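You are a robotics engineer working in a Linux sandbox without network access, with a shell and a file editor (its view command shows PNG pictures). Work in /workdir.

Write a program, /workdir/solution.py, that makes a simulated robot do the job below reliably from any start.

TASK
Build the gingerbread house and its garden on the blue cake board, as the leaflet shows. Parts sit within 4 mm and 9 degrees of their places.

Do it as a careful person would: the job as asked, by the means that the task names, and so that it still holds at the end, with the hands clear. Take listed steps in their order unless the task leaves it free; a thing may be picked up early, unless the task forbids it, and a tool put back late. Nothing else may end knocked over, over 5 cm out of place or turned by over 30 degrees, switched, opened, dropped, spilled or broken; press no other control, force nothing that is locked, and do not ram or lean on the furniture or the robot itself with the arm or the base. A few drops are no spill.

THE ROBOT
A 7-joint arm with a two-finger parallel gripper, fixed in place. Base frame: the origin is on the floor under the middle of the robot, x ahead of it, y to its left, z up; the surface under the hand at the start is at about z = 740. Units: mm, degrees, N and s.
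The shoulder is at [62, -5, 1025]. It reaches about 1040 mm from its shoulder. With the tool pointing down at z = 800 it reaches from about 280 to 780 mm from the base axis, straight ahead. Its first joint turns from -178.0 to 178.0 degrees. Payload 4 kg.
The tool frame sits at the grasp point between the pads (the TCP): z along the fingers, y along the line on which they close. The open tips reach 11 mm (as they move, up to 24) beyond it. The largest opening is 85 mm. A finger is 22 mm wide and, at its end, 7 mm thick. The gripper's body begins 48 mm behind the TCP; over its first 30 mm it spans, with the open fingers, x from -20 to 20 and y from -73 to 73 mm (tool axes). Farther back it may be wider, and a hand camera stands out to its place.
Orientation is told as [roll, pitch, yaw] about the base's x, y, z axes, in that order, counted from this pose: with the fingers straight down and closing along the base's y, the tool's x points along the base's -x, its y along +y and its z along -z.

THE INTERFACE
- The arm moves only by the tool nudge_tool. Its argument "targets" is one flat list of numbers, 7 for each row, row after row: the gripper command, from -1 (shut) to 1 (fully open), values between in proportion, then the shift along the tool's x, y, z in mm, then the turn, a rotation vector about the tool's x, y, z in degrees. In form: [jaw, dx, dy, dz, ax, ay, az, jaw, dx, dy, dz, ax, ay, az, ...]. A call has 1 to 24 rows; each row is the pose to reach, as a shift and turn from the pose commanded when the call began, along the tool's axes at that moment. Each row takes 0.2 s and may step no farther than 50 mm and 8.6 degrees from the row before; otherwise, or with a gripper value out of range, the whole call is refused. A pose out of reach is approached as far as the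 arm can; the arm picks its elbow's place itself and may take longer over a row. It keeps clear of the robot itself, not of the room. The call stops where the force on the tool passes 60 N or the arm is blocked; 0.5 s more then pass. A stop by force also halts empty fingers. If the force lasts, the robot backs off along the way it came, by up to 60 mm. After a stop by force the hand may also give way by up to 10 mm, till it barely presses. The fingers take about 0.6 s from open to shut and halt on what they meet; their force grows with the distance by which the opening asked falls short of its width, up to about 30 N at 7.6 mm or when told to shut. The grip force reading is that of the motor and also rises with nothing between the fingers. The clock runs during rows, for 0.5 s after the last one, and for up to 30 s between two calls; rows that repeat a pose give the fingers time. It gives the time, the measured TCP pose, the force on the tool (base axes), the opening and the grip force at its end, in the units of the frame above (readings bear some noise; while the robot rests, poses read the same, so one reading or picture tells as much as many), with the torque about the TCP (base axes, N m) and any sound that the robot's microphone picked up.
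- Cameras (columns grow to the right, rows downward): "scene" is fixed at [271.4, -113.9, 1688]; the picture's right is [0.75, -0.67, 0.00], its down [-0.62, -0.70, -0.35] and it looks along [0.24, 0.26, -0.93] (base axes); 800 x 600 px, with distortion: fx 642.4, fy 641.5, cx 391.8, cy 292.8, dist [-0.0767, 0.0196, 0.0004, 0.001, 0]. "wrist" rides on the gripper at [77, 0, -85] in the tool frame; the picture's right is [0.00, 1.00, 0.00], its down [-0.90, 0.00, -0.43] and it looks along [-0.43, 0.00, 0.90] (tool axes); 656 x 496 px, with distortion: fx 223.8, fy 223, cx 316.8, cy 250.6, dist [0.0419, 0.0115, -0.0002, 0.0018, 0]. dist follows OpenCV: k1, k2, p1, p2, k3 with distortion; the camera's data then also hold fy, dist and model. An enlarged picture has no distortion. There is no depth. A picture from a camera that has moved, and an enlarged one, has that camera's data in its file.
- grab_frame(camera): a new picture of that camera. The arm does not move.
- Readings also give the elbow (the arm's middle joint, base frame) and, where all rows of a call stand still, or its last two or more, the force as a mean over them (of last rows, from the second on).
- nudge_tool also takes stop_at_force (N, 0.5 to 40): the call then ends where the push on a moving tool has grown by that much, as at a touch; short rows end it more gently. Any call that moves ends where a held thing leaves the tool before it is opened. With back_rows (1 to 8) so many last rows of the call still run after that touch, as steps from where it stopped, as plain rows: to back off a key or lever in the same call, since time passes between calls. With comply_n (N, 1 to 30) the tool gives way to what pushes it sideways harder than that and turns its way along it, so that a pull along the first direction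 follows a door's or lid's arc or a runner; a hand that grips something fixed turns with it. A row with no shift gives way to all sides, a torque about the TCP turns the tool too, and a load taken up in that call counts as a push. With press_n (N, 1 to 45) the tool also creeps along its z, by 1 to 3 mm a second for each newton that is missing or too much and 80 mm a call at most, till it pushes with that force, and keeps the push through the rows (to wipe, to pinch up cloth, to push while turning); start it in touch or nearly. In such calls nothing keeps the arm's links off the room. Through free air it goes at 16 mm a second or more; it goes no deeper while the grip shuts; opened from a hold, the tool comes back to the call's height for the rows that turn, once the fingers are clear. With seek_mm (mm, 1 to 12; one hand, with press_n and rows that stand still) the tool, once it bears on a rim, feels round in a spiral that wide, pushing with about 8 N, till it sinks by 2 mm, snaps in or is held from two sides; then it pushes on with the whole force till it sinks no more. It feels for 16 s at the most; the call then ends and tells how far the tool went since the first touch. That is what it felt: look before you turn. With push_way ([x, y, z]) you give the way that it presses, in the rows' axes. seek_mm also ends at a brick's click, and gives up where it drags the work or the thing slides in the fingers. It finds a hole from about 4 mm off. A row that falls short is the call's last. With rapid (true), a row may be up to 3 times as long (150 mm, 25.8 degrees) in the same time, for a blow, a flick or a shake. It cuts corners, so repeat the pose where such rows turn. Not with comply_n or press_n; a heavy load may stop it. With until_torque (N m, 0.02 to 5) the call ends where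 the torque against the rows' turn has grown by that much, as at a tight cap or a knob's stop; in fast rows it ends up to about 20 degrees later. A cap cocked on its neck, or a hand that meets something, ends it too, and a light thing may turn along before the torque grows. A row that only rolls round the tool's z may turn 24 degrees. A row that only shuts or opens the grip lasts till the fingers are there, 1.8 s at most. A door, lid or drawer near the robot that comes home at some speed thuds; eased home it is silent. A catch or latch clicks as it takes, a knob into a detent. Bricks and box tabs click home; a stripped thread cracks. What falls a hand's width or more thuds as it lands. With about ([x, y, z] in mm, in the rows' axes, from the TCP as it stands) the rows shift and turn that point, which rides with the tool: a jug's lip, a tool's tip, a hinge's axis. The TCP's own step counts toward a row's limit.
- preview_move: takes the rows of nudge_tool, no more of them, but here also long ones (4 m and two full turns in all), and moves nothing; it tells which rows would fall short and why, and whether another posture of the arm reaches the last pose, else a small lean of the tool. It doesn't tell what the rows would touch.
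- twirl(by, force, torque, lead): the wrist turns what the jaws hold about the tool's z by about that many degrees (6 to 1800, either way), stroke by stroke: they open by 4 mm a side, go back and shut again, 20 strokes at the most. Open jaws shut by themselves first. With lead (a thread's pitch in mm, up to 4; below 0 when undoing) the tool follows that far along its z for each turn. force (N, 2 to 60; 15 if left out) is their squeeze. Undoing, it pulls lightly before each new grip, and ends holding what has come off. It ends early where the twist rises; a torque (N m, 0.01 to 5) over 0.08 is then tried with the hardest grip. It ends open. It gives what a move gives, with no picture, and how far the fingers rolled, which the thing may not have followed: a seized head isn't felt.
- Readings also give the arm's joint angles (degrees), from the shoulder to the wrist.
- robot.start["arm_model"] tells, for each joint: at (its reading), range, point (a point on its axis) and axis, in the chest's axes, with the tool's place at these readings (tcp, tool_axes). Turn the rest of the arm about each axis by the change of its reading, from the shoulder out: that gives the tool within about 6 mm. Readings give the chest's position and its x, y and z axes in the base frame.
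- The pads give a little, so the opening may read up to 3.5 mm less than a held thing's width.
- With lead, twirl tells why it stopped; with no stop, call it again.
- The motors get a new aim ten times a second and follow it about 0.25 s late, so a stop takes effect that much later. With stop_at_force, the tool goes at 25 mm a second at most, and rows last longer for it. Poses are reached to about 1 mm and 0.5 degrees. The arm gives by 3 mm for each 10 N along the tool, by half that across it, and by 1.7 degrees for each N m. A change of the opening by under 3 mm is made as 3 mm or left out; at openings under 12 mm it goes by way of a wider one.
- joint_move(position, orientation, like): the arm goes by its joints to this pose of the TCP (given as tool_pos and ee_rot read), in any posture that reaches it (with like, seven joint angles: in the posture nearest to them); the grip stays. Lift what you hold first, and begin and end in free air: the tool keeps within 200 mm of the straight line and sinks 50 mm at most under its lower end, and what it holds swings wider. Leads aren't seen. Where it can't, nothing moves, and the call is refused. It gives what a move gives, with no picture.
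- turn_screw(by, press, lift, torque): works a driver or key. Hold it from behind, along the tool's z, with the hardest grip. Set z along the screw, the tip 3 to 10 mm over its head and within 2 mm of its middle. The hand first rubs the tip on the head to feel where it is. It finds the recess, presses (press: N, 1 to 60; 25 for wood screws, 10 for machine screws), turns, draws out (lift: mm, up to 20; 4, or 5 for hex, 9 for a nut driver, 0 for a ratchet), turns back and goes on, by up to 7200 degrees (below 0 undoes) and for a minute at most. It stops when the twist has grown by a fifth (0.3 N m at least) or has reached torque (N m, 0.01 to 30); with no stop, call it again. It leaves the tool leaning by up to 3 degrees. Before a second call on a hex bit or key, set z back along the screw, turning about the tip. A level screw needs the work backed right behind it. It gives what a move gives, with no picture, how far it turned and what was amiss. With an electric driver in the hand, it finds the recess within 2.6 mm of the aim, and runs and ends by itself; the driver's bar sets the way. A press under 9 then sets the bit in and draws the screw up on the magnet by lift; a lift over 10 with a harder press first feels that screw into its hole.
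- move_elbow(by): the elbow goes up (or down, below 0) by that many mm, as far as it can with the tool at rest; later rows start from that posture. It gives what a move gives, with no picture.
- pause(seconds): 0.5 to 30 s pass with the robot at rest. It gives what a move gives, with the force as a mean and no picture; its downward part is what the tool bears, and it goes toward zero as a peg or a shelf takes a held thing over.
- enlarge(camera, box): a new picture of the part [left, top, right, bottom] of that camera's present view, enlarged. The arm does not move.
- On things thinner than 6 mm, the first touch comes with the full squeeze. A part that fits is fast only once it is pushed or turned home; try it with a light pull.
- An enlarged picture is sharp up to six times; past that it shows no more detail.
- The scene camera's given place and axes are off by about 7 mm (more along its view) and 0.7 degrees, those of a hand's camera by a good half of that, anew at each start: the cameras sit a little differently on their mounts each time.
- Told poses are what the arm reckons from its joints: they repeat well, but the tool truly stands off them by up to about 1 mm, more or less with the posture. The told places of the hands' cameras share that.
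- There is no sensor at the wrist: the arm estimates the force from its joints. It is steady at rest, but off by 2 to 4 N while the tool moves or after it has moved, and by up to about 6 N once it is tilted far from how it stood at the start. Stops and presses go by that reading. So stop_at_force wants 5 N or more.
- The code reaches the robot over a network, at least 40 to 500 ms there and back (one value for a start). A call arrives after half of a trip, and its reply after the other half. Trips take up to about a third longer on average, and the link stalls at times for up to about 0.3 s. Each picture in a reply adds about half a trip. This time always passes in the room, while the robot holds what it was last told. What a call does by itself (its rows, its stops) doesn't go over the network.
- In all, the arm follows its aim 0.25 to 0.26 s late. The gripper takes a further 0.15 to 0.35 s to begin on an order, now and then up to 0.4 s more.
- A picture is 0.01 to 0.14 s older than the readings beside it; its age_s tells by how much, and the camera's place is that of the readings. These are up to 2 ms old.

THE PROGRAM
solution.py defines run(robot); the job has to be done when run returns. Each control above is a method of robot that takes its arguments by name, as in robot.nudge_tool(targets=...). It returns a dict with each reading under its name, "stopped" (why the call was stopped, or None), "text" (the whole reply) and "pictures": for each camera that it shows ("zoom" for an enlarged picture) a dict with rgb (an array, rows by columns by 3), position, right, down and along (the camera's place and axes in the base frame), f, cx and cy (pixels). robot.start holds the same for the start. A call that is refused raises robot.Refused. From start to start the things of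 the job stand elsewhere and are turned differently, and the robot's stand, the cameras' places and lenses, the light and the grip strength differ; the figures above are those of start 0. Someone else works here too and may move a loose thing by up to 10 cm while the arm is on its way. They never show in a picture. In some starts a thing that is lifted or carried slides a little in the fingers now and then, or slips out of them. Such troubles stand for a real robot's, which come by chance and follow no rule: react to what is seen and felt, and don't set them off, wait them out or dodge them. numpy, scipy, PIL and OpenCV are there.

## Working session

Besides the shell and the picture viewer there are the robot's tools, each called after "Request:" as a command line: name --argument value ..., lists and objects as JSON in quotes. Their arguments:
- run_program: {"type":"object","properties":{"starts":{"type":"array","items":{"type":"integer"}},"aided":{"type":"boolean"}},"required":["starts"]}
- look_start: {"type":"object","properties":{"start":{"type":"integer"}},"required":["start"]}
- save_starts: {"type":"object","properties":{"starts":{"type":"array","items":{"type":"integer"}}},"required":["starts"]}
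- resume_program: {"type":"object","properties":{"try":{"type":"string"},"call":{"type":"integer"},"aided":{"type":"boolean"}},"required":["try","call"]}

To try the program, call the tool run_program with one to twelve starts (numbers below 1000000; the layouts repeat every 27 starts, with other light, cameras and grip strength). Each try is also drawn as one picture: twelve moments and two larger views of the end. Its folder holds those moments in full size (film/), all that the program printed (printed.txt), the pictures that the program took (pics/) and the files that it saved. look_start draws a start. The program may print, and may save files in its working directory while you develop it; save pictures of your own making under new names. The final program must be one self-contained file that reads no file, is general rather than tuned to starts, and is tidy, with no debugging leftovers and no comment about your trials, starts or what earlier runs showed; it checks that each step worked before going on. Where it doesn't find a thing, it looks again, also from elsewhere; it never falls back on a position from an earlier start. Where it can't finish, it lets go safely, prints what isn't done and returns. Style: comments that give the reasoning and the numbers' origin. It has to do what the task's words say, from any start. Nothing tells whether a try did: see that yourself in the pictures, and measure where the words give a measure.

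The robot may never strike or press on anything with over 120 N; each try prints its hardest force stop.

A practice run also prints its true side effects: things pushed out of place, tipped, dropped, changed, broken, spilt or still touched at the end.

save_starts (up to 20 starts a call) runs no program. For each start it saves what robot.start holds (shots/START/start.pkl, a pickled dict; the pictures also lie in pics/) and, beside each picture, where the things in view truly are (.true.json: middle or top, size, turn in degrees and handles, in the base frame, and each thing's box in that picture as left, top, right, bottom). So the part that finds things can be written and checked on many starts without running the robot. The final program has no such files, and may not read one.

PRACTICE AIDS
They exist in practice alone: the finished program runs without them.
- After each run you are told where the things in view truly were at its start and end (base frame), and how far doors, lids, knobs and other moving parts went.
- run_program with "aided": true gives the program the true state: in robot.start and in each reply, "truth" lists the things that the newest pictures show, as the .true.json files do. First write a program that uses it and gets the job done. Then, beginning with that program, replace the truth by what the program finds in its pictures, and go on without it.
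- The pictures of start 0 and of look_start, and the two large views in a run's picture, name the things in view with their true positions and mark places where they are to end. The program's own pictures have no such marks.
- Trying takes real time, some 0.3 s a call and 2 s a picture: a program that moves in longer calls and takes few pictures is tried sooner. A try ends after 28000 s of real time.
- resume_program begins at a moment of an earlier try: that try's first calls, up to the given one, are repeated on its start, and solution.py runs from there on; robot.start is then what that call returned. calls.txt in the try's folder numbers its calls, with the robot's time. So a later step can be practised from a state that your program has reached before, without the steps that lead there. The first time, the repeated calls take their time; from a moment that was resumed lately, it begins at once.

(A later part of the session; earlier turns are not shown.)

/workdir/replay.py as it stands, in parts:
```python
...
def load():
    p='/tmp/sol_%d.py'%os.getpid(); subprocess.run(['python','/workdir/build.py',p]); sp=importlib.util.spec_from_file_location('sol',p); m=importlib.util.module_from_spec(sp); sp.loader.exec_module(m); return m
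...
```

```bash
cd /workdir && cat src/e_parts.py src/f_bench.py
```

```text
from d_arm import *  # DEV

# ------------------------------------------------------------------ the parts and the ways to hold them

# By how much the opening asked falls short of the width, step by step. The pads' give keeps
# the force near 3 N from about 0.7 mm to 1.3 mm on a plate, and to 1.8 mm on thicker things.
THIN = (0.4, 0.55, 0.7, 0.85, 1.0, 1.15)
STOUT = (1.0, 1.3, 1.6, 1.9, 2.2)
HARD = (2.0, 2.5, 3.0)      # boiled sugar takes a firmer grip


class Grip:
    """The tool's pose in a part's frame, the width between the pads, and how much to avoid it."""

    def __init__(self, T, width, cost, bite):
        self.T, self.width, self.cost = T, width, cost
        self.wide = min(85, round(width + 11))            # the opening on the way in and out
        self.pivot = pose((0, 0, tip(width) - bite))      # the middle of the contact, in the tool frame


def grips(point, closing, width, tilts, bites, offsets=(0,), cost=0.0, way=-Z):
    """Grips on a point, closing along an axis. The tool comes along way, tilted about that
    axis; its tips reach bite past the point, with the pads shifted sideways by offset."""
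    found = []
    for y, tilt, bite, offset in itertools.product((closing, -closing), tilts, bites, offsets):
        T = np.eye(4)
        z = Rotation.from_rotvec(y * tilt, degrees=True).apply(way)
        T[:3, :3] = np.c_[np.cross(y, z), y, z]
        T[:3, 3] = point + (bite - tip(width)) * z + offset * T[:3, 0]
        found.append(Grip(T, width, cost + (tilt / 60) ** 2 + 0.3 * (bites[0] - bite) + 0.1 * abs(offset), bite))
    return found


def level_axes(step):
    return [pose(z=yaw)[:3, 0] for yaw in range(0, 180, step)]


def either_way(*tilts):
    return sorted({*tilts, *(-t for t in tilts)})


class Kind:
    """What like parts share.

    stances are the ways it can rest on a level surface (poses over that surface),
    flips the turns that leave it looking the same, stages the heights over its place
    at which it is looked at on the way down, play how far it may turn in the fingers
    about the tool's x, y and z, and pinches the steps by which they close on it.
    """

    def __init__(self, solid, ways_to_hold, stances, stages, play, pinches, turn=180):
        self.solid, self.grips, self.stances, self.stages = solid, ways_to_hold, stances, stages
        self.play, self.pinches = play, pinches
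        self.colour = solid.shapes[0].colour
        self.flips = [pose(z=yaw) for yaw in range(0, 360, turn)]
        self.round, self.flat = turn < 90, solid.high[1] < THICK

    def plain(self, T):
        """The same pose, but for a round part turned about its stick till its y is level."""
        return T @ pose(z=np.degrees(np.arctan2(T[2, 1], T[2, 0]))) if self.round else T

    def error(self, T, goal):
        """The distance and the turn from a pose to a goal, whichever way round the part is."""
        distance = np.linalg.norm(apply(T, self.solid.middle) - apply(goal, self.solid.middle))
        if self.round:
            return distance, angle(T[:3, 2], goal[:3, 2])
        return distance, min(apart(T, goal @ flip)[1] for flip in self.flips)


def plate_kind(solid, height, bites, stages=(28, 15)):
    """A plate is held by its faces at this height. The last stage clears the rails
    (9.5 mm high) or the parts between which it goes down."""
    held = grips(height * Z, Y, THICK, either_way(0, 15, 30, 45), bites)
    stances = [np.eye(4), pose((0, 0, THICK / 2), x=90)]
    return Kind(solid, held, stances, stages, (0.3, 2, 0.3), THIN)


def lollipop_kind(colour):
    upright = [g for axis in level_axes(15) for g in grips(0 * Z, axis, 22, either_way(0, 20), [8])]
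    lying = grips(0 * Z, Y, 22, either_way(30, 40, 50, 60, 80, 100), [8, 5], [0, -5, 5])
    # Lying, it rests on its head and on the end of its stick.
    stances = [pose((0, 0, 11), y=90 - np.degrees(np.arcsin(9 / STICK)))]
    return Kind(lollipop(colour), upright + lying, stances, [34, 21], (3, 4, 3), HARD, turn=15)


def chimney_kind():
    tilts = either_way(0, 20, 35, 45, 55, 70, 90, 135, 180)
    held = grips(23 * Z, Y, 22, tilts, [8, 5], [0, -5, 5]) + grips(23 * Z, X, 32, tilts, [8, 5], [0, -5, 5], cost=0.5)
    stances = [np.eye(4), pose((0, 0, 11), x=90), pose((0, 0, 16), y=90), pose((0, 0, 36.5), x=180)]
    return Kind(CHIMNEY, held, stances, [28, 15], (0.5, 3, 0.5), STOUT)


def roof_kind():
    held = [g for axis in level_axes(30) for g in grips(17 * Z, axis, 17.7, either_way(0, 15, 30), [7.5, 5.5, 3.5])]
    return Kind(ROOF, held, [np.eye(4)], [26, 13], (1, 3, 3), STOUT)


class Thing:
    """A solid with its pose, once found, and the thing that it rests on and moves with."""

    def __init__(self, name, solid):
        self.name, self.solid, self.T, self.base = name, solid, None, None


class Part(Thing):
    """goal is its place on the board; it comes packed at rest on its holder. guides are
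    the parts that it has to fit, and follows tells along which of the board's axes."""

    def __init__(self, name, kind, goal, holder, rest):
        super().__init__(name, kind.solid)
        self.kind, self.goal, self.holder, self.rest = kind, goal, holder, rest
        self.guides, self.follows, self.sidles = [], None, False


def kit(slotted, flat):
    """The parts in the leaflet's order."""
    side, fence, roof = plate_kind(SIDE, 52, [11, 8], [98, 85]), plate_kind(FENCE, 22, [8, 6]), roof_kind()
    # A roof lies on the slopes with its lower edge 1.2 mm short of the gables' hooks.
    eave = pose((GABLE[5][0], 0, GABLE[5][1]), y=PITCH) @ pose((-34.6 - 1.2, 0, 0))
    # The chimney's notch sits where the roofs' upper faces would meet.
    ridge = GABLE[6][1] + THICK / np.cos(np.radians(PITCH)) - 12.3
    head = pose((0, 0, STICK))
    parts = [
        Part("window gable", plate_kind(WINDOW, 89, [12, 9]), BACK, slotted, SLOTS[5]),
        Part("door gable", plate_kind(DOOR, 89, [12, 9]), FRONT, slotted, SLOTS[6]),
        Part("left side piece", side, WALLS[0], slotted, SLOTS[0]),
        Part("right side piece", side, WALLS[1], slotted, SLOTS[1]),
        Part("left roof", roof, HOUSE @ pose(z=180) @ eave, flat, ROOF_RESTS[0]),
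        Part("right roof", roof, HOUSE @ eave, flat, ROOF_RESTS[1]),
        Part("chimney", chimney_kind(), HOUSE @ pose((0, 0, ridge)), flat, pose((135, 0, 0), z=90)),
        Part("forked tree half", plate_kind(FORKED, 53, [11, 8]), TREE, slotted, SLOTS[3]),
        # The pads must stay above the forked half's prongs, which reach 66 mm.
        Part("pointed tree half", plate_kind(POINTED, 75, [6.5, 4], [80, 41]), TREE @ pose(z=90), slotted, SLOTS[4]),
        Part("red lollipop", lollipop_kind("red"), SOCKETS[0] @ head, flat, STICK_RESTS[0] @ head),
        Part("yellow lollipop", lollipop_kind("yellow"), SOCKETS[1] @ head, flat, STICK_RESTS[1] @ head),
        Part("figure", plate_kind(FIGURE, 54, [11, 8]), FIGURE_SLOT, slotted, SLOTS[2]),
        Part("left fence", fence, FENCE_SLOTS[0], flat, FENCE_RESTS[0]),
        Part("right fence", fence, FENCE_SLOTS[1], flat, FENCE_RESTS[1]),
    ]
    gables, sides, top, (forked, pointed) = parts[:2], parts[2:4], parts[4:7], parts[7:9]
    for group, guides, follows in ((sides, gables, Y), (top, gables, X), ([pointed], [forked], X + Y)):
        for part in group:
            part.guides, part.follows, part.sidles = guides, follows, group is sides
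    return parts
from e_parts import *  # DEV

# ------------------------------------------------------------------ the bench and getting about on it

CLUTTER = 800.0    # the cloths and boxes around the work reach about 60 mm above the table
MARGIN = 12.0      # kept to everything on the way from place to place


class Relief:
    """The height of whatever is within MARGIN of each spot around the robot."""

    CELL, REACH = 4.0, 1200.0

    def __init__(self, things):
        heights = np.full((int(2 * self.REACH / self.CELL),) * 2, CLUTTER, np.float32)
        for solid, T in things:
            points = apply(T, solid.skin(3 if solid.radius < 200 else 10)[0])
            np.maximum.at(heights, self.cells(points), points[:, 2])
        size = 2 * int(MARGIN / self.CELL) + 1
        self.heights = cv2.dilate(heights, cv2.getStructuringElement(cv2.MORPH_ELLIPSE, (size, size)))

    def cells(self, points):
        k = ((points[..., :2] + self.REACH) / self.CELL).astype(int).clip(0, int(2 * self.REACH / self.CELL) - 1)
        return k[..., 0], k[..., 1]

    def lift(self, poses, points):
        """How far each pose has to go up for its points to clear everything."""
        p = apply(poses, points)
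        return (self.heights[self.cells(p)] + MARGIN - p[..., 2]).max(-1)


def arch(needs):
    """The lowest heights, one for each need, that meet them all without a dip between."""
    heights = np.array(needs, float)
    for i, j in itertools.combinations(range(len(needs)), 2):
        heights[i:j + 1] = np.maximum(heights[i:j + 1], np.linspace(needs[i], needs[j], j - i + 1))
    return heights


class Bench:
    """Where everything is, and the ways for the hand between it."""

    def __init__(self, arm):
        self.arm = arm
        self.board, self.leaflet = Thing("board", BOARD), Thing("leaflet", LEAFLET_ROOM)
        self.slotted, self.flat = Thing("slotted holder", SLOTTED), Thing("flat holder", FLAT)
        self.parts = kit(self.slotted, self.flat)
        self.things = [self.board, self.slotted, self.flat, self.leaflet, *self.parts]
        # The part in the fingers, the grip on it, and its pose in the tool frame: as it
        # was gripped and as it was last seen.
        self.held, self.grip, self.gripped, self.in_hand = None, None, None, None

    def around(self, *leaving):
        """The (solid, pose) pairs of the things that have been found, without these."""
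        return [(t.solid, t.T) for t in self.things if t.T is not None and t not in (self.held, *leaving)]

    def screens(self, T):
        """What of the hand and its load would stand before the camera with the tool at T."""
        hand = [(fingers(round(max(self.arm.opening, 1))), T)]
        return hand + [(self.held.solid, T @ self.in_hand)] if self.held else hand

    def look(self, points, margin=10):
        view = self.arm.look(points, margin)
        view.screens = self.screens(view.T @ inv(self.arm.camera))
        return view

    def move(self, thing, T):
        """Note a thing's new pose, and take along what rests on it."""
        for part in self.parts:
            if part.base is thing and part.T is not None:
                part.T = T @ inv(thing.T) @ part.T
        thing.T = T

    def relief(self):
        return Relief(self.around())

    def moving_points(self, opening=None):
        """The surface of the hand and of what it holds, in the tool frame."""
        points = hand_points(round(self.arm.asked if opening is None else opening))
        return np.r_[points, apply(self.in_hand, self.held.solid.skin(5)[0])] if self.held else points

    def route(self, B):
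        """Poses that lead up from here, over everything and down to B, or None.

        The tool turns as the joints would take it, which keeps the last joint within
        its range. The way bows toward the robot where that saves a climb.
        """
        A, chain, points, relief = self.arm.T, self.arm.chain, self.moving_points(), self.relief()
        q = np.r_[[self.arm.q], chain.solve(B)[0]]
        steps = int(max(np.linalg.norm(B[:2, 3] - A[:2, 3]) / 17, np.degrees(np.abs(q[1] - q[0]).max()) / 3.5)) + 1
        share = np.linspace(0, 1, 2 * (steps // 2) + 3)[:, None]
        level = chain.forward(q[0] + share * (q[1] - q[0]))[0]
        level[0], level[-1] = A, B
        line = A[:3, 3] + share * (B[:3, 3] - A[:3, 3])
        ways = []
        for bow in (0, 50, 100):
            poses = level.copy()
            poses[:, :3, 3] = line - unit(line * [1, 1, 0]) * bow * np.sin(np.pi * share)
            poses[:, 2, 3] = arch(line[:, 2] + relief.lift(poses, points).clip(0))
            ways.append((poses[:, 2, 3].max() + bow / 2, poses[::2]))
        for _, poses in sorted(ways, key=lambda way: way[0]):
            if chain.solve(poses, roll=180)[1].all():
                # A repeated pose keeps the lagging arm from cutting a corner.
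                rise = [poses[0]] * 2 if poses[0, 2, 3] > A[2, 3] + 1 else []
                fall = [poses[-1]] * 2 if poses[-1, 2, 3] > B[2, 3] + 1 else []
                return [*rise, *poses[1:-1], *fall, B]
        return None

    def travel(self, T):
        path = self.route(T)
        if path is None:
            raise Setback("there is no clear way there")
        self.arm.follow(path, 45)
        self.arm.raise_elbow()

    def viewpoints(self, target, distance):
        """Clear, reachable tool poses that have the target this far from the camera, in the
        part of the picture that the fingers leave free."""
        poses = []
        for yaw, pitch, aside, up in itertools.product(range(0, 360, 20), (-20, 0, 20), (-25, 0, 25), (10, 25)):
            T = pose(z=yaw) @ DOWN @ pose(y=pitch)
            C = T @ self.arm.camera
            poses.append(shifted(T, target - apply(C @ pose(x=up, y=aside), distance * Z)))
        poses = np.array(poses)
        poses = poses[self.relief().lift(poses, self.moving_points()) < 0]
        q, reached = self.arm.chain.solve(poses) if len(poses) else (np.zeros((0, 7)), [])
        return poses[reached], q[reached]

    def tour(self, points, count, leaving=(), earlier=(), turning=False, face=None):
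        """Look at these points from so many sides, each one well apart from those before.
        With turning, the tool's headings are well apart too. face is the normal of a
        plate, which tells little when seen edge on."""
        centre = (points.min(0) + points.max(0)) / 2
        distance = max(165.0, 1.3 * np.linalg.norm(points - centre, axis=1).max())
        options = [self.viewpoints(centre, distance + more) for more in (0, 70)]
        poses, q = (np.concatenate(c) for c in zip(*options))
        cameras = poses @ self.arm.camera
        ways = cameras[:, :3, 3] - centre
        own = np.linalg.norm(ways, axis=1) / 100 + ((angle(ways, Z) - 27) / 15) ** 2
        if face is not None:
            own += ((0.6 - np.abs(unit(ways) @ face)).clip(0) / 0.15) ** 2
        probes = points[np.random.default_rng(0).permutation(len(points))[:40]]
        others, views = self.around(*leaving), []
        for _ in range(count):
            cost = own + 0.5 * np.abs(q - self.arm.q).max(1)
            for view in [*earlier, *views]:
                cost += ((45 - angle(ways, view.eye - centre)).clip(0) / 15) ** 2
                cost += turning * ((75 - angle(cameras[:, :3, 0], view.T[:3, 0])).clip(0) / 15) ** 2
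            best = np.argsort(cost)[:25]
            for i in best:
                view = View(self.arm.lens, cameras[i], screens=self.screens(poses[i]))
                cost[i] += 8 * (1 - view.sees(probes, others).mean())
            for i in best[np.argsort(cost[best])][:8]:
                path = self.route(poses[i])
                if path:
                    self.arm.follow(path, 45)
                    self.arm.raise_elbow()
                    views.append(self.look(points))
                    break
        if not views:
            raise Setback("there is no place to look from")
        return views
```

```bash
cd /workdir && cat src/g_finder.py
```

```text
from f_bench import *  # DEV

# ------------------------------------------------------------------ finding things

GOOD = 0.55        # a right pose has over this share of its outline on the pictures' edges
ON_TABLE = (8, 8, 0.3, 0.03, 0.03, 3)     # the freedom of a slab that lies on the table

SLAB = Solid(BOARD.shapes[:1])
# For the first search: the board's top in a rim of table, and the foot of the leaflet on the table.
RIMMED_BOARD = Pattern(*[("blue", (-130, -117, 0), (130, 117, 0))] * 4,
                       *[("wood", (s * 132, -130, -13), (s * 145, 130, -13)) for s in (-1, 1)],
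                       *[("wood", (-130, s * 120, -13), (130, s * 133, -13)) for s in (-1, 1)])
LEAFLET_FOOT = Pattern(*[("white", (s * 208, 1, 2), (s * x, 9, 18)) for s in (-1, 1) for x in (0, 170)],
                       *[("wood", (s * 210, -20, 0), (0, -2, 0)) for s in (-1, 1)],
                       *[("wood", (s * 214, -5, 0), (s * 245, 9, 18)) for s in (-1, 1)])


def bounds(solid, T, more=0.0):
    """The corners of a box around a solid."""
    return apply(T, list(itertools.product(*zip(solid.low - more, solid.high + more))))


def levelled(T, z):
    return pose((*T[:2, 3], z), z=heading(T))


def surface(solid, T):
    return apply(T, solid.patches(200)[0])


def best_fit(solid, starts, views, freedom, others=(), reach=5.0):
    """The best of the fits from each of some poses."""
    fits = [fit(solid, T, views, freedom, others, reach, T @ pose(solid.middle)) for T in starts]
    return max(fits, key=lambda f: f.quality * f.count / (f.count + 20), default=Fit(None))


def blue_patch(picture):
    """Where a picture shows a light blue patch as large as the board, or None."""
    view = View(picture, camera_pose(picture))
    cells = np.mgrid[-1000:1000:10, -1000:1000:10].transpose(1, 2, 0)
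    uv = view.project(np.dstack([cells, np.full(cells.shape[:2], BOARD_TOP)]))
    # The floor and the clothes have blue in them too, but are darker than the picture's average.
    light = view.smooth(1.0)[..., 2] > np.median(view.rgb)
    blue = sample(view.colour("blue") * light, uv)
    share = cv2.blur(blue, (19, 19)) - 0.7 * cv2.blur(blue, (45, 45))
    best = np.unravel_index(share.argmax(), share.shape)
    return np.r_[cells[best], TABLE_TOP] if share[best] > 0.2 else None


class Finder:
    """Finds the things on the bench and keeps the bench's account of them up to date."""

    def __init__(self, bench):
        self.bench, self.arm = bench, bench.arm

    def overview(self, spot):
        """Three wide pictures around a spot, from well above the leaflet's top."""
        reach = np.clip(np.hypot(*spot[:2]) - 120, 390, 520)
        bearing = np.degrees(np.arctan2(spot[1], spot[0]))
        first = -np.sign(np.degrees(self.arm.q[0]) - bearing) or 1
        views = []
        for turn in (-22, 0, 22):
            T = pose(z=bearing + first * turn) @ pose((reach, 0, TABLE_TOP + 360), z=180) @ DOWN @ pose(y=20)
            if self.arm.T[2, 3] < T[2, 3] - 10:
                self.arm.follow([shifted(self.arm.T, Z * (T[2, 3] - self.arm.T[2, 3]))])
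            self.arm.unwind(T)
            self.bench.travel(T)
            views.append(self.bench.look(apply(T @ self.arm.camera, [(-78, -100, 100), (78, 15, 100)]), 0))
        return views

    def spots_to_try(self):
        """Where the board may be: by the first pictures, by the scene camera once the arm
        has moved, and at last all around the front of the robot."""
        for picture in self.arm.robot.start["pictures"].values():
            yield blue_patch(picture)
        for bearing in (0, 70, -70):
            yield apply(pose(z=bearing), 550 * X)
            yield blue_patch(self.arm.robot.grab_frame(camera="scene")["pictures"]["scene"])

    def find_board(self, views, centre, reach):
        """The board's outline is the same turned by a half, and nearly so by a quarter;
        the icing rails tell which way round it lies."""
        clues = Clues(views)
        places = clues.spots("blue", grid(centre, reach, 15, [BOARD_TOP]), 50, 120)
        slabs = clues.hunt(RIMMED_BOARD, spun(0 * Z, places, 10), (10, 10, 0, 0, 0, 5), keep=1, count=400)
        starts = [T @ pose(z=turn) for T in slabs for turn in (0, 90, 180, 270)]
        found = best_fit(BOARD, starts, views, ON_TABLE, reach=10)
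        log("board", found)  # DEV
        if found.quality > 0.4:
            self.bench.move(self.bench.board, levelled(found.T, BOARD_TOP))
        return found.quality > 0.4

    def packed(self, holder):
        """The parts that are still on a holder, as one solid in the holder's frame. The
        small ones are left out, as they may have been knocked off."""
        parts = [p for p in self.bench.parts if p.base is holder and p.solid.radius > 36]
        return joined([(p.solid, p.rest) for p in parts]) if parts else None

    def survey(self):
        """Find everything, and learn how the hand camera sits on its mount."""
        bench, arm = self.bench, self.arm
        arm.jaw(85)
        for spot in self.spots_to_try():
            if spot is not None:
                views = self.overview(spot)
                for view in views:
                    view.wobble = 2.0       # the camera's mount isn't known yet
                # The table fills most of these pictures.
                self.balance(views, np.concatenate([v.chroma()[::8, ::8].reshape(-1, 2) for v in views]), WOOD_CHROMA)
                if self.find_board(views, spot, 350):
                    break
        else:
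            raise Setback("the board isn't to be seen")
        top = apply(bench.board.T, grid(0 * Z, 110, 8, [0]))
        self.balance(views, np.concatenate([sample(v.chroma(), v.project(top[v.sees(top)])) for v in views]), BLUE_CHROMA)
        for part in bench.parts:
            part.T, part.base = None, part.holder
        self.find_leaflet(views)
        for holder in (bench.slotted, bench.flat):
            self.find_holder(holder, views)
        show("overview", views, bench.around(bench.leaflet) + [(LEAFLET, bench.leaflet.T)])  # DEV
        close = self.calibrate(views)
        self.find_leaflet(views)
        self.take_stock(views, close)

    def take_stock(self, views=None, close=()):
        """Check on everything from above, and look for what isn't where it was."""
        bench = self.bench
        if views is None:
            views = self.overview(bench.board.T[:3, 3])
            self.follow_board(views)
        for holder in (bench.slotted, bench.flat):
            self.follow_holder(holder, views)
        loose = [p for p in bench.parts if p is not bench.held]
        missing = [p for p in loose if p.T is None or not self.confirm(p, views)]
        for part in missing:
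            part.T = part.base = None
        for part in missing:
            self.search(part, [*views, *close], bench.board.T[:3, 3], 450)
        show("stock", [*views, *close], bench.around(bench.leaflet))  # DEV

    def follow_board(self, views):
        bench = self.bench
        found = fit(BOARD, bench.board.T, views, ON_TABLE, bench.around(bench.board, bench.leaflet), reach=5)
        log("board", found)  # DEV
        if found.quality > GOOD:
            bench.move(bench.board, levelled(found.T, BOARD_TOP))
        elif not self.find_board(views, bench.board.T[:3, 3], 200):
            raise Setback("the board isn't to be seen")

    def follow_holder(self, holder, views):
        """A holder is much the colour of the table, so it is found by the parts on it."""
        bench, packed = self.bench, self.packed(holder)
        if packed is None:
            return
        found = fit(packed, holder.T, views, ON_TABLE, reach=8)
        if found.quality < 0.45:
            places = grid(apply(holder.T, packed.middle), 130, 8, [holder.T[2, 3] + packed.middle[2]])
            poses = spun(packed.middle, places, 6)
            poses = poses[angle(poses[:, :3, 0], holder.T[:3, 0]) < 50]
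            clues = Clues(views, bench.around(*[p for p in bench.parts if p.base is holder]))
            starts = clues.hunt(packed, poses, (6, 6, 0, 0, 0, 3), keep=3, count=300)
            found = best_fit(packed, starts, views, ON_TABLE, reach=7)
        log(holder.name, found)  # DEV
        if found.quality > 0.45:
            bench.move(holder, levelled(found.T, TABLE_TOP + HOLDER_THICK))

    def find_leaflet(self, views):
        """It stands behind the board and faces the robot."""
        centre, clues = self.bench.board.T[:3, 3], Clues(views)
        poses = spun(0 * Z, grid(centre, 380, 12, [TABLE_TOP]), 6)
        back = poses[:, :3, 1]
        poses = poses[(angle(back, poses[:, :3, 3] - centre) < 30) & (angle(back, centre * [1, 1, 0]) < 60)]
        self.bench.leaflet.T = clues.hunt(LEAFLET_FOOT, poses, (8, 8, 0, 0, 0, 3), keep=1, count=240)[0]

    def find_holder(self, holder, views):
        """The trees mark the slotted holder, and a roof's knob the flat one."""
        bench, level = self.bench, TABLE_TOP + HOLDER_THICK
        colour, anchor = ("green", (0, 0, 25)) if holder is bench.slotted else ("red", (-35, 0, 18))
        clues = Clues(views, bench.around())
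        places = clues.spots(colour, grid(bench.board.T[:3, 3], 450, 8, [level + anchor[2]]), 3, 2000)
        starts = clues.hunt(self.packed(holder), spun(anchor, places, 6), (8, 8, 0, 0, 0, 3), keep=3, count=300)
        found = best_fit(self.packed(holder), starts, views, ON_TABLE, reach=7)
        log(holder.name, found)  # DEV
        if found.quality < 0.3:
            raise Setback(f"the {holder.name} isn't to be seen")
        holder.T = levelled(found.T, level)
        for part in bench.parts:
            if part.holder is holder:
                part.T = holder.T @ part.rest

    def balance(self, views, shades, known):
        """Take the camera's colour cast from the shades of a surface of known colour."""
        self.arm.cast = np.clip(self.arm.cast + np.median(shades, 0) - known, -0.25, 0.25)
        for view in views:
            view.cast = self.arm.cast
            view.forget()

    def calibrate(self, distant):
        """Solve for the board's pose and the camera's mount together, from four sides and
        from afar. The told mount is off by about 4 mm and 0.4 degrees. The rails are too
        much alike to be matched from that far off, so the bare slab comes first."""
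        bench, arm = self.bench, self.arm
        views = bench.tour(surface(BOARD, bench.board.T), 4, [bench.board], turning=True) + distant
        for view in distant:
            view.wobble = 0.6
        for solid, reach in ((SLAB, 20), (SLAB, 6), (BOARD, 3), (BOARD, 1.5)):
            found = fit(solid, levelled(bench.board.T, BOARD_TOP), views, ON_TABLE, reach=reach, mount=(4, 4, 6, 0.5, 0.5, 0.5))
            log("calibrated", found, untwist(found.mount))  # DEV
            bench.board.T, arm.mount = found.T, arm.mount @ found.mount
            for view in views:
                view.T = view.T @ found.mount
        if found.quality < GOOD:
            raise Setback("the board moved while it was being measured")
        return views[:-len(distant)]

    def confirm(self, part, views, freedom=None, least=GOOD):
        """Refine the pose of a part that should be resting where it was last known."""
        freedom = freedom or ((2, 2, 0.7, 3, 3, 3) if part.kind.round else (2, 2, 0.5, 0.6, 0.3, 1.5))
        found = best_fit(part.solid, [part.T], views, freedom, self.bench.around(part, self.bench.leaflet), reach=4)
        log("confirm", part.name, found)  # DEV
        if found.quality > least and found.count > 15:
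            part.T = found.T
        return part.T is found.T

    def study(self, part, views=()):
        """Measure a part that may have tipped or shifted, from near by and from two sides.
        views are any pictures of it that there are already."""
        bench, expected = self.bench, part.T
        face = expected[:3, 1] if part.kind.flat else None
        views = [*views, *bench.tour(surface(part.solid, expected), 2 - len(views), [part], views, face=face)]
        others = bench.around(part, bench.leaflet)
        # On the board, it is measured against the board in each picture.
        for view in views if part.base is bench.board else []:
            found = self.fit_board(view, expected)
            if found.quality > GOOD:
                view.T = bench.board.T @ inv(found.T) @ view.T
                view.screens = [(solid, bench.board.T @ inv(found.T) @ T) for solid, T in view.screens]
        found = best_fit(part.solid, [expected], views, (3, 3, 3, 6, 6, 6), others, reach=5)
        log("study", part.name, found, true_off(part, found.T))  # DEV
        show("study " + part.name, views, [(part.solid, found.T)])  # DEV
        part.T = part.kind.plain(found.T) if found.quality > 0.65 else None
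        if part.T is None and not self.search(part, views, expected[:3, 3], 100):
            raise Setback("it isn't where it was")

    def fit_board(self, view, place):
        """The board as one view shows it, best known around a place on it."""
        bench = self.bench
        found = fit(BOARD, bench.board.T, [view], (2, 2, 0.2, 0.03, 0.03, 0.5), bench.around(bench.board, bench.leaflet),
                    reach=3, pivot=pose(place[:3, 3]))
        log("board", found)  # DEV
        return found

    def check_board(self, view, place):
        """Refine the board's pose around a place on it."""
        found = self.fit_board(view, place)
        if found.quality > GOOD:
            self.bench.move(self.bench.board, levelled(found.T, BOARD_TOP))
        return found.quality > GOOD

    def check_hold(self, view):
        """Measure how the held part sits in the fingers."""
        bench, part = self.bench, self.bench.held
        tool = view.T @ inv(self.arm.camera)
        bare = copy.copy(view)
        bare.screens = view.screens[:1]
        found = fit(part.solid, tool @ bench.gripped, [bare], (1, 0.5, 0.7, *part.kind.play),
                    bench.around(bench.leaflet), reach=4, pivot=tool @ bench.grip.pivot)
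        log("hold", "q%.2f n%d" % (found.quality, found.count), untwist(inv(tool @ bench.grip.pivot) @ found.T @ bench.grip.T @ bench.grip.pivot), _state["swell"], true_off(part, found.T))  # DEV
        if found.quality > GOOD:
            bench.in_hand = inv(tool) @ found.T
        return found.quality > GOOD

    def search(self, part, views, centre, reach):
        """Look through the views for a part that may be lying anywhere within reach."""
        bench, kind = self.bench, part.kind
        others = bench.around(part, bench.leaflet)
        clues = Clues(views, others)
        places = clues.spots(kind.colour, grid(centre, reach, 5, TABLE_TOP + np.arange(5, 80, 6)), 4, 400)
        if kind.round:
            # First the head, then the way its stick points.
            heads = clues.hunt(Solid(part.solid.shapes[:1]), spun(0 * Z, places, 360), (4, 4, 4, 0, 0, 0), keep=2)
            stances = [pose(y=lean) for lean in range(0, 140, 6)]
            starts = [T for H in heads for T in clues.hunt(part.solid, spun(0 * Z, [H[:3, 3]], 6, stances), (1, 1, 1, 3, 3, 3), keep=2)]
        else:
            starts = clues.hunt(part.solid, spun(part.solid.middle, places, 20, kind.stances), (4, 4, 4, 6, 6, 10), keep=6)
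        found = best_fit(part.solid, starts, views, (4, 4, 4, 8, 8, 8), others, reach=4)
        log("search", part.name, found)  # DEV
        if found.quality > GOOD:
            part.T, part.base = kind.plain(found.T), None
        return part.T is not None
```

```bash
cd /workdir && cat src/h_planner.py src/i_builder.py src/z_dev.py
```

```text
from g_finder import *  # DEV

# ------------------------------------------------------------------ choosing how to hold a part

STANDOFF = pose((0, 0, -45))    # where the open hand waits, from the pose of a grip
STEEPEST = 58                   # beyond this tilt the wrist would come down on the table


class Move:
    """A grip, and where the part is to go with it: a pose in the frame of a base."""

    def __init__(self, grip, base, place):
        self.grip, self.base, self.place = grip, base, place


class Planner:
    """Weighs the grips that suit both ends of a move. Costs are plain numbers, about 1
    for each thing that is rather awkward, and infinite for what can't be done."""

    def __init__(self, bench):
        self.bench, self.arm = bench, bench.arm
        self.failures = collections.Counter()

    def effort(self, tools):
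        """What it costs the arm to work at these poses, stand off from them and lift."""
        tilt = angle(tools[:, :3, 2], -Z)
        # The camera should look down on the work, not along the table.
        glance = angle(apply(tools, [(0, 0, 40)])[:, 0] - (tools @ self.arm.camera)[:, :3, 3], -Z)
        cost = np.where(tilt < STEEPEST, (tilt / 50) ** 2 + ((glance - 35).clip(0) / 25) ** 2, np.inf)
        for poses in (shifted(tools, 110 * Z), tools, shifted(tools @ STANDOFF, 30 * Z)):
            left = np.isfinite(cost)
            if left.any():
                q, reached = self.arm.chain.solve(poses[left])
                strain = (np.degrees(q[:, 6]) / 150) ** 6 + (1 + self.arm.chain.stretch(poses[left]) / 25).clip(0) ** 2
                cost[left] += np.where(reached, strain / 3, np.inf)
        return cost

    def crowding(self, part, T, grip):
        """What it costs to have the hand so near to things, with the part at T: open on its
        way in and out, and shut on its way up and down."""
        bench, tool = self.bench, T @ grip.T
        others = bench.around(part)
        opened = [between(tool, tool @ STANDOFF, share) for share in (0, 0.2, 0.45, 0.7, 1)]
        opened += [shifted(opened[-1], height * Z) for height in (20, 45, 80)]
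        shut = [shifted(tool, height * Z) for height in (0, 10, 25, 50, 80)]
        hand = apply(np.array(opened), hand_points(grip.wide)).reshape(-1, 3)
        gap = min(room(hand, others + [(part.solid, T)]),
                  room(apply(np.array(shut), hand_points(round(grip.width))).reshape(-1, 3), others))
        # Off the board and the holders, nothing is known of what lies about.
        low = hand[(hand[:, 2] < CLUTTER) & (np.linalg.norm(hand - T[:3, 3], axis=1) > 50)]
        for slab in (bench.board, bench.slotted, bench.flat):
            low = low[np.any(np.abs(apply(inv(slab.T), low)[:, :2]) > slab.solid.high[:2] + 15, 1)]
        blind = CLUTTER - low[:, 2].min(initial=CLUTTER)
        return ((5 - gap) / 2.5) ** 2 + blind / 15 if gap > 1.2 else np.inf

    def choose(self, part, start, ends, ways):
        """The cheapest (cost, grip, index of the end) to take a part from start to one of the
        ends. start is None if it is in the hand already."""
        tools = np.array([grip.T for grip in ways])
        first = np.array([grip.cost + self.failures[part, grip] for grip in ways])
        if start is not None:
            first += self.effort(start @ tools)
        pairs = [(i, j) for i in np.flatnonzero(np.isfinite(first)) for j in range(len(ends))]
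        best = (np.inf, None, None)
        if not pairs:
            return best
        bound = self.effort(np.array([ends[j] @ tools[i] for i, j in pairs])) + [first[i] for i, _ in pairs]
        at_start = lru_cache(None)(lambda i: 0.0 if start is None else self.crowding(part, start, ways[i]))
        # Crowding is slow to work out, and can only add to the cost.
        for k in np.argsort(bound):
            i, j = pairs[k]
            if bound[k] >= best[0] - 0.1:
                break
            if bound[k] + at_start(i) < best[0]:
                cost = bound[k] + at_start(i) + self.crowding(part, ends[j], ways[i])
                best = min(best, (cost, ways[i], j), key=lambda option: option[0])
        return best

    def stopovers(self, part):
        """Places to put a part down for a new grip: the middle of the flat holder, in any stance."""
        flat, others = self.bench.flat, self.bench.around(part, self.bench.flat)
        places = []
        for S in spun(part.solid.middle * [1, 1, 0], [(10, 0, 0)], 45, part.kind.stances):
            S = shifted(S, -apply(S, part.solid.skin(2)[0])[:, 2].min() * Z)
            if room(surface(part.solid, flat.T @ S), others) > 4:
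                places.append(S)
        return places

    def plan(self, part):
        """The next move for a part: to its place if one grip can do that, or else to a
        stopover from which another grip can."""
        bench, kind = self.bench, part.kind
        start, ways = (None, [bench.grip]) if bench.held else (part.T, kind.grips)
        goals = [part.goal @ flip for flip in kind.flips]
        ends = [bench.board.T @ goal for goal in goals]
        cost, grip, j = self.choose(part, start, ends, ways)
        move = Move(grip, bench.board, goals[j]) if grip else None
        # A new grip is worth about as much as 4 awkward things.
        for place in self.stopovers(part) if cost > 8 else []:
            there, grip, _ = self.choose(part, start, [bench.flat.T @ place], ways)
            if there + 4 < cost:
                total = there + 4 + self.choose(part, bench.flat.T @ place, ends, kind.grips)[0]
                if total < cost:
                    cost, move = total, Move(grip, bench.flat, place)
        if move is None:
            raise Setback("no grip can take it there")
        log("plan", part.name, cost, move.base.name, "tilts", *[angle((T @ move.grip.T)[:3, 2], -Z) for T in (part.T, move.base.T @ move.place)])  # DEV
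        return move


def room(points, things):
    """How near the points come to the table or the things, up to 5 mm."""
    return min(5.0, points[:, 2].min() - TABLE_TOP, *(solid.distance(apply(inv(T), points), 5).min() for solid, T in things))
from h_planner import *  # DEV

# ------------------------------------------------------------------ building

TOUCH = 8.0        # N; the force reading itself wanders by up to 4 N while the arm moves
CLOSE = (3.5, 7.0)  # mm and degrees: the task's 4 and 9, less what a measurement may be off by
TRIES = 7          # moves and setbacks allowed for one part


class Builder:
    def __init__(self, robot):
        self.arm = Arm(robot)
        self.bench = Bench(self.arm)
        self.finder, self.planner = Finder(self.bench), Planner(self.bench)

    def take(self, part, grip):
        """Check on a part from just before it, and pick it up."""
        arm, bench = self.arm, self.bench
        arm.asked = grip.wide
        bench.travel(part.T @ grip.T @ STANDOFF)
        view = bench.look(bounds(part.solid, part.T, 15))
        ok = self.finder.confirm(part, [view])
        log("take", true_off(part, part.T))  # DEV
        show("take " + part.name, [view], [(part.solid, part.T)])  # DEV
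        if not ok:
            raise Setback("it isn't where it was")
        tool = part.T @ grip.T
        bench.grip = grip
        arm.follow([tool @ STANDOFF @ pose(15 * Z), tool], 10, stop_at_force=TOUCH)
        if not arm.pinch(grip.width, part.kind.pinches):
            raise Setback("the fingers didn't close on it")
        bench.held, part.base = part, None
        bench.gripped = bench.in_hand = inv(arm.T) @ part.T

    def target(self, part, move):
        """Where the part is to go. If it has to fit other parts, it follows them as they stand, 55 mm up."""
        place = move.place
        if move.base is self.bench.board and part.guides:
            offsets = [apply(inv(move.base.T) @ g.T, 55 * Z) - apply(g.goal, 55 * Z) for g in part.guides]
            place = shifted(place, np.mean(offsets, 0).clip(-2.5, 2.5) * part.follows)
        return move.base.T @ place

    def aim(self, part, move, height, turn=0):
        """The tool's pose that has the held part so high over its place, turned about the upright."""
        T = self.target(part, move)
        return pose(T[:3, 3] + height * Z, z=turn) @ shifted(T, -T[:3, 3]) @ inv(self.bench.in_hand)

    def sight(self, part, move):
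        """Measure the held part and its place in one picture, so that the camera's errors cancel."""
        bench, finder = self.bench, self.finder
        place = move.base.T @ move.place
        view = bench.look(np.r_[bounds(part.solid, place, 25), bounds(part.solid, self.arm.T @ bench.in_hand)])
        held = finder.check_hold(view)
        ok = move.base is not bench.board or finder.check_board(view, place)
        for guide in part.guides if move.base is bench.board else []:
            finder.confirm(guide, [view], (0.7, 0.25, 0.2, 0.25, 0.2, 0.25), 0.8)
        show("put " + part.name, [view], [(BOARD, bench.board.T)] + [(p.solid, p.T) for p in part.guides], bench)  # DEV
        return held, ok

    def put(self, part, move):
        arm, bench = self.arm, self.bench
        high, low = part.kind.stages
        bench.travel(self.aim(part, move, high))
        held, ok = self.sight(part, move)
        if not held:
            raise Setback("it doesn't sit in the fingers as it did")
        if not ok:
            raise Setback("the board isn't where it was")
        way = [(high - 2, 0), (low, 0)]
        for _ in range(3):
            arm.follow([self.aim(part, move, *step) for step in way], 10, stop_at_force=TOUCH)
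            self.sight(part, move)
            distance, turn = apart(arm.T @ bench.in_hand, shifted(self.target(part, move), low * Z))
            log("off by", distance, turn)  # DEV
            if distance < 2 and turn < 2:
                break
            way = way[-1:]
        way = [(low - 2, 0), (0.3, 0)]
        if part.sidles and move.base is bench.board:
            # A side piece has only 1.4 mm to spare at each gable, and a corner that caught
            # on one would lever it over. Turned by 28 degrees it has 3.8 mm. It is turned
            # back once it is 10 mm down between them, where a touch only nudges them apart.
            turn = 28 if arm.q[6] < 0 else -28
            way[1:1] = [(low - 2, turn), (52, turn), (52, 0), (49, 0)]
        arm.follow([self.aim(part, move, *step) for step in way], 6, stop_at_force=TOUCH)
        part.T, part.base = arm.T @ bench.in_hand, move.base
        log("seated", *part.kind.error(part.T, move.base.T @ move.place))  # DEV
        self.let_go()
        self.finder.study(part, [bench.look(bounds(part.solid, part.T, 25))])
        log("left", *part.kind.error(part.T, move.base.T @ move.place), true_err(part, bench))  # DEV

    def let_go(self):
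        arm, bench = self.arm, self.bench
        arm.jaw(bench.grip.wide)
        bench.held = None
        arm.follow([arm.aim @ STANDOFF], 15)
        bench.grip = None

    def in_place(self, part):
        bench = self.bench
        if part is bench.held or part.T is None:
            return False
        return np.all(np.less(part.kind.error(part.T, bench.board.T @ part.goal), CLOSE))

    def recover(self):
        """After a setback: get the hand clear, and see how things stand."""
        arm, bench = self.arm, self.bench
        if bench.held:
            arm.follow([shifted(arm.T, 25 * Z)], 15)
            if arm.squeeze < 0.8:
                bench.held.T = None
                self.let_go()
        elif bench.grip:
            self.let_go()
        self.finder.take_stock()

    def fit_in(self, part):
        """Move a part until it is seen to be in its place."""
        bench, shaken = self.bench, False
        for _ in range(TRIES):
            try:
                if shaken:
                    self.recover()
                if part.T is None:
                    raise Setback("it isn't to be seen")
                if part.base is None and not bench.held:
                    self.finder.study(part)
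                if not self.in_place(part):
                    move = self.planner.plan(part)
                    if not bench.held:
                        self.take(part, move.grip)
                    self.put(part, move)
                if self.in_place(part):
                    part.base = bench.board
                    return True
                shaken = False
            except Setback as trouble:
                print(f"{part.name}: {trouble}")
                log("SETBACK", part.name, trouble)  # DEV
                shaken = True
        return False

    def build(self):
        self.finder.survey()
        for part in self.bench.parts:
            if not self.fit_in(part):
                raise Setback(f"the {part.name} isn't in its place")
        self.arm.follow([shifted(self.arm.T, 100 * Z)])


def run(robot):
    robot = Tape(robot) if type(robot).__name__ not in ("Replay", "Fake") else robot  # DEV
    builder = Builder(robot)
    _state["builder"], _state["bench"] = builder, builder.bench  # DEV
    try:
        builder.build()
    except Setback as trouble:
        print(trouble)
import json, time, os
_t0=time.process_time(); _state={'t':0,'n':0,'dir':'.'}
def _fmt(a):
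    if type(a).__name__=='Fit':
        if a.T is None: return 'none'
        e=Rotation.from_matrix(a.T[:3,:3]).as_euler('ZYX',degrees=True)
        return 'q%.2f n%d at %s ypr %s'%(a.quality,a.count,np.round(a.T[:3,3],1),np.round(e,1))+('' if a.doubt is None else ' sd %s'%np.round(a.doubt,2))
    if isinstance(a,dict) and 'tool_pos' in a:
        _state['t']=a['t']; return '%s %s o%s g%s F%s q%s %s %s'%(a['tool_pos'],a['ee_rot'],a['opening'],a['grasp_force'],a['force'],[round(x) for x in a['joint angles']],a.get('stopped') or '',a.get('heard') or '')
    if isinstance(a,np.ndarray): return str(np.round(a,2))
    if isinstance(a,(float,np.floating)): return '%.2f'%a
    return str(a)
def log(*a):
    np.set_printoptions(suppress=True,linewidth=200)
    s=' '.join(_fmt(x) for x in a)
    with open(_state['dir']+'/log.txt','a') as f: print('[%.0f/%.0f]'%(_state['t'],time.process_time()-_t0),s,file=f)
def record(view,picture,arm):
    _state['n']+=1; view.n=_state['n']; known=_state.setdefault('known',[]); b=_state.get('bench')
    for t in _truth():
        same=[k for k in known if k['name']==t['name']]; d=[np.linalg.norm(np.subtract(k['centre'],t['centre'])) for k in same]
        if b.held and _is(b.held,t) and np.linalg.norm(apply(arm.T@b.in_hand,b.held.solid.middle)-t['centre'])<25: continue
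        if not same or min(d)>2.5 or abs(same[int(np.argmin(d))]['tilt']-t['tilt'])>4:
            if same and _state['n']>7: log('MOVED',t['name'],t['centre'],t['yaw'],t['tilt'],'pic',_state['n'])
            known.insert(0,t)
def _truth():
    t=_state.get('truth') or []
    return t.get('things',[]) if isinstance(t,dict) else t
def _is(part,t): return part.name.replace('left ','').replace('right ','') in t['name']
def true_err(part,bench):
    B=[t for t in _truth() if 'board' in t['name']]; c=[t for t in _truth() if _is(part,t)]
    if not B or not c: return ''
    B=pose((*B[0]['centre'][:2],BOARD_TOP),z=heading(bench.board.T)); g=apply(part.goal,part.solid.middle)
    t=min(c,key=lambda t:np.linalg.norm(apply(B,g)-t['centre']))
    return 'TRUE %s tilt %s'%(np.round(apply(inv(B),t['centre'])-g,1),t['tilt'])
def true_off(part,T):
    c=[t for t in _truth() if _is(part,t)]
    if not c: return ''
    t=min(c,key=lambda t:np.linalg.norm(apply(T,part.solid.middle)-t['centre']))
    return 'true-est %s tilt %s/%.0f yaw %s/%.0f'%(np.round(apply(inv(T),t['centre'])-part.solid.middle,1),t['tilt'],angle(T[:3,2],Z),t['yaw'],heading(T))
def show(tag,views,items,bench=None):
    if not _state.get('show'): return
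    for v in views:
        im=np.ascontiguousarray((255*(v.rgb[...,::-1]/255)**.75).astype(np.uint8))
        sets=[(s,T,v,[x for i,x in enumerate(items) if i!=j],(0,255,0)) for j,(s,T) in enumerate(items)]
        if bench is not None and bench.held:
            b=copy.copy(v); b.screens=v.screens[:1]; sets.append((*bench.screens(v.T@inv(bench.arm.camera))[1],b,items,(255,0,255)))
        for s,T,w,o,c in sets:
            if np.linalg.norm(v.project(apply(T,s.middle))-v.size/2)>2000: continue
            e=Edges(s,T,w,o)
            for uv,r in zip(v.project(apply(T,e.p)),e.rim):
                if r or c[0]: cv2.circle(im,tuple(int(x) for x in np.round(uv*8)),6,c if r else (255,255,0),-1,cv2.LINE_AA,3)
        cv2.imwrite(_state['dir']+'/%03d_%s.jpg'%(v.n,tag.replace(' ','_')),im)
def _plain(x):
    if isinstance(x,dict): return {k:_plain(v) for k,v in x.items() if k not in ('rgb','text')}
    if isinstance(x,(list,tuple)): return [_plain(v) for v in x]
    if isinstance(x,np.ndarray): return x.tolist()
    return x
class Tape:
    def __init__(s,robot):
        s.r=robot; s.start=robot.start; s.Refused=robot.Refused; s.f=open('tape.txt','w'); print(json.dumps(_plain(robot.start)),file=s.f)
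    def __getattr__(s,name):
        def call(**kw):
            try: r=getattr(s.r,name)(**kw)
            except s.Refused as ex:
                print(json.dumps((name,str(ex))),file=s.f,flush=True); raise
            print(json.dumps((name,_plain(r))),file=s.f,flush=True); _state['truth']=r.get('truth') or _state.get('truth'); return r
        return call
```

```bash
cd /workdir && cp -r src bak/src_022 && cat replay.py build.py dev/ed.py dev/at.sh && ls . dev shots/0 shots/0/pics && python -c "
import json;d=json.load(open('shots/0/pics/000_scene.true.json'));print(type(d)); 
for t in (d['things'] if isinstance(d,dict) else d): print(t)"
```

```text
import sys,pickle,os,glob,subprocess,importlib.util,traceback,json,numpy as np
def load():
    p='/tmp/sol_%d.py'%os.getpid(); subprocess.run(['python','/workdir/build.py',p]); sp=importlib.util.spec_from_file_location('sol',p); m=importlib.util.module_from_spec(sp); sp.loader.exec_module(m); return m
class End(BaseException): pass
class Replay:
    replay=True
    class Refused(Exception): pass
    def __init__(s,d,limit=10**9):
        s.f=open(d+'/tape.txt'); s.n=0; s.limit=limit
        s.pics=sorted(glob.glob(d+'/pics/*.png'),key=lambda p:int(os.path.basename(p).split('_')[0]))
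        s.start=s.fill(json.loads(s.f.readline()))
    def fill(s,r):
        import cv2
        for cam,p in (r.get('pictures') or {}).items():
            f=next((f for f in s.pics if f.endswith('_'+cam+'.png')),None)
            if f is None: raise End('pictures ended')
            s.pics.remove(f)
            for k in ('position','right','down','along','dist'):
                if k in p: p[k]=np.array(p[k])
            p['rgb']=np.ascontiguousarray(cv2.imread(f)[...,::-1])
        return r
    def __getattr__(s,name):
        def call(**kw):
            l=s.f.readline()
            if not l: raise End('tape ended')
            n,r=json.loads(l)
            s.n+=1
            if s.n>s.limit: raise End('limit')
            if n!=name: raise End('diverged at call %d: %s vs %s'%(s.n,name,n))
            if isinstance(r,str): raise s.Refused(r)
            s.m._state['truth']=r.get('truth') or s.m._state.get('truth')
            return s.fill(r)
        return call
def truth(start):
    th=[]
    for c in ('scene','wrist'):
        for t in json.load(open(f'/workdir/shots/{start%27}/pics/000_{c}.true.json'))['things']:
            if not any(u['name']==t['name'] and u['centre']==t['centre'] for u in th): th.append(t)
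    return th
def replay(d,show=True,limit=10**9,m=None):
    m=m or load(); o=d+'/re'; os.makedirs(o,exist_ok=True)
    for f in glob.glob(o+'/*'): os.remove(f)
    m._state.update(dir=o,show=show,n=0)
    Replay.m=m
    try: m.run(Replay(d,limit))
    except End as e: print(e)
    return m
if __name__=='__main__': replay(sys.argv[1].rstrip('/'),limit=int(sys.argv[2]) if len(sys.argv)>2 else 10**9)
import sys,glob,re
final='final' in sys.argv
out=[]
for f in sorted(glob.glob('/workdir/src/*.py')):
    if f.endswith('z_dev.py') and final: continue
    L=[l for l in open(f).read().split('\n') if not (l.rstrip().endswith('# DEV') and (final or re.match(r'from \w+ import \*',l)))]
    out.append('\n'.join(L).strip('\n'))
open(sys.argv[-1] if sys.argv[-1].endswith('.py') and len(sys.argv)>1 else '/workdir/solution.py','w').write('\n\n\n'.join(out)+'\n')
def sub(f,a,b,n=1):
    f='/workdir/src/'+f; s=open(f).read(); assert s.count(a)>=1,(f,a); open(f,'w').write(s.replace(a,b) if n==0 else s.replace(a,b,n))
def cut(f,a,b,new):
    f='/workdir/src/'+f; s=open(f).read(); i=s.index(a); j=s.index(b,i) if b else len(s); open(f,'w').write(s[:i]+new+s[j:])
#!/bin/bash
# at.sh run pattern before after
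grep -n -m1 -B${3:-12} -A${4:-6} -E "$2" /workdir/runs/$1/log.txt | sed -E 's/^[0-9]+[-:]//; s/ sd \[[^]]*\]//' | cut -c1-${5:-190}
.:
bak
build.py
dev
dump.py
mosaic.py
pics
replay.py
runs
shots
solution.py
src
start0

dev:
aim.py
at.sh
boardfit.py
boardfit2.py
boardfit3.py
cal.pkl
cal2.pkl
cmp.py
data.py
ed.py
kin.py
partfit.py
pmodels.py
poses16.pkl
rect.py
scenecal16.pkl
tools.py
xbase.py
xtra.py

shots/0:
pics
start.pkl

shots/0/pics:
000_scene.json
000_scene.png
000_scene.true.json
000_wrist.json
000_wrist.png
000_wrist.true.json
<class 'dict'>
{'name': 'blue cake board', 'centre': [528.0, 159.0, 754.0], 'size': [260.0, 235.0, 28.0], 'yaw': -86.0, 'tilt': 0, 'foot_top_z': [740.0, 768.0], 'box': [287, 191, 505, 394]}
{'name': 'gingerbread window gable', 'centre': [572.0, 387.0, 803.0], 'size': [133.0, 7.0, 106.0], 'yaw': -90.0, 'tilt': 0, 'foot_top_z': [750.0, 856.0], 'box': [311, 161, 329, 183]}
{'name': 'gingerbread door gable', 'centre': [617.0, 387.0, 803.0], 'size': [133.0, 7.0, 106.0], 'yaw': -90.0, 'tilt': 0, 'foot_top_z': [750.0, 856.0], 'box': [327, 124, 369, 183]}
{'name': 'gingerbread side piece', 'centre': [347.0, 389.0, 781.0], 'size': [69.0, 7.0, 62.0], 'yaw': -90.0, 'tilt': 0, 'foot_top_z': [750.0, 812.0], 'box': [193, 227, 232, 275]}
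{'name': 'gingerbread side piece', 'centre': [392.0, 389.0, 781.0], 'size': [69.0, 7.0, 62.0], 'yaw': -90.0, 'tilt': 0, 'foot_top_z': [750.0, 812.0], 'box': [216, 210, 254, 258]}
{'name': 'gingerbread roof piece', 'centre': [428.0, -68.0, 762.0], 'size': [69.0, 108.0, 25.0], 'yaw': 0.0, 'tilt': 0, 'foot_top_z': [750.0, 775.0], 'box': [408, 392, 494, 479]}
{'name': 'gingerbread roof piece', 'centre': [520.0, -68.0, 762.0], 'size': [69.0, 108.0, 25.0], 'yaw': 0.0, 'tilt': 0, 'foot_top_z': [750.0, 775.0], 'box': [453, 351, 537, 435]}
{'name': 'gingerbread chimney', 'centre': [655.0, -58.0, 751.0], 'size': [32.0, 22.0, 36.0], 'yaw': 106.0, 'tilt': 90, 'foot_top_z': [740.0, 762.0], 'box': [535, 312, 567, 346]}
{'name': 'forked tree half', 'centre': [482.0, 388.0, 783.0], 'size': [58.0, 7.0, 66.0], 'yaw': -90.0, 'tilt': 0, 'foot_top_z': [750.0, 816.0], 'box': [269, 185, 295, 222]}
{'name': 'pointed tree half', 'centre': [527.0, 388.0, 793.0], 'size': [58.0, 7.0, 86.0], 'yaw': -90.0, 'tilt': 0, 'foot_top_z': [750.0, 836.0], 'box': [290, 166, 316, 206]}
{'name': 'gingerbread figure', 'centre': [437.0, 388.0, 783.0], 'size': [50.0, 7.0, 67.0], 'yaw': -90.0, 'tilt': 0, 'foot_top_z': [750.0, 817.0], 'box': [246, 203, 270, 235]}
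{'name': 'red lollipop', 'centre': [582.0, -94.0, 758.0], 'size': [22.0, 22.0, 67.0], 'yaw': -14.0, 'tilt': 80, 'foot_top_z': [741.0, 774.0], 'box': [523, 358, 553, 396]}
{'name': 'yellow lollipop', 'centre': [599.0, -23.0, 784.0], 'size': [22.0, 22.0, 67.0], 'yaw': -90.0, 'tilt': 3, 'foot_top_z': [749.0, 818.0], 'box': [508, 318, 525, 336]}
{'name': 'gingerbread fence', 'centre': [323.0, -68.0, 766.0], 'size': [64.0, 7.0, 33.0], 'yaw': -90.0, 'tilt': 0, 'foot_top_z': [750.0, 783.0], 'box': [381, 465, 415, 503]}
{'name': 'gingerbread fence', 'centre': [365.0, -68.0, 766.0], 'size': [64.0, 7.0, 33.0], 'yaw': -90.0, 'tilt': 0, 'foot_top_z': [750.0, 783.0], 'box': [403, 444, 437, 483]}
{'name': 'slotted holder', 'centre': [482.0, 388.0, 749.0], 'size': [135.0, 325.0, 19.0], 'yaw': -90.0, 'tilt': 0, 'foot_top_z': [740.0, 759.0], 'box': [198, 148, 382, 301]}
```

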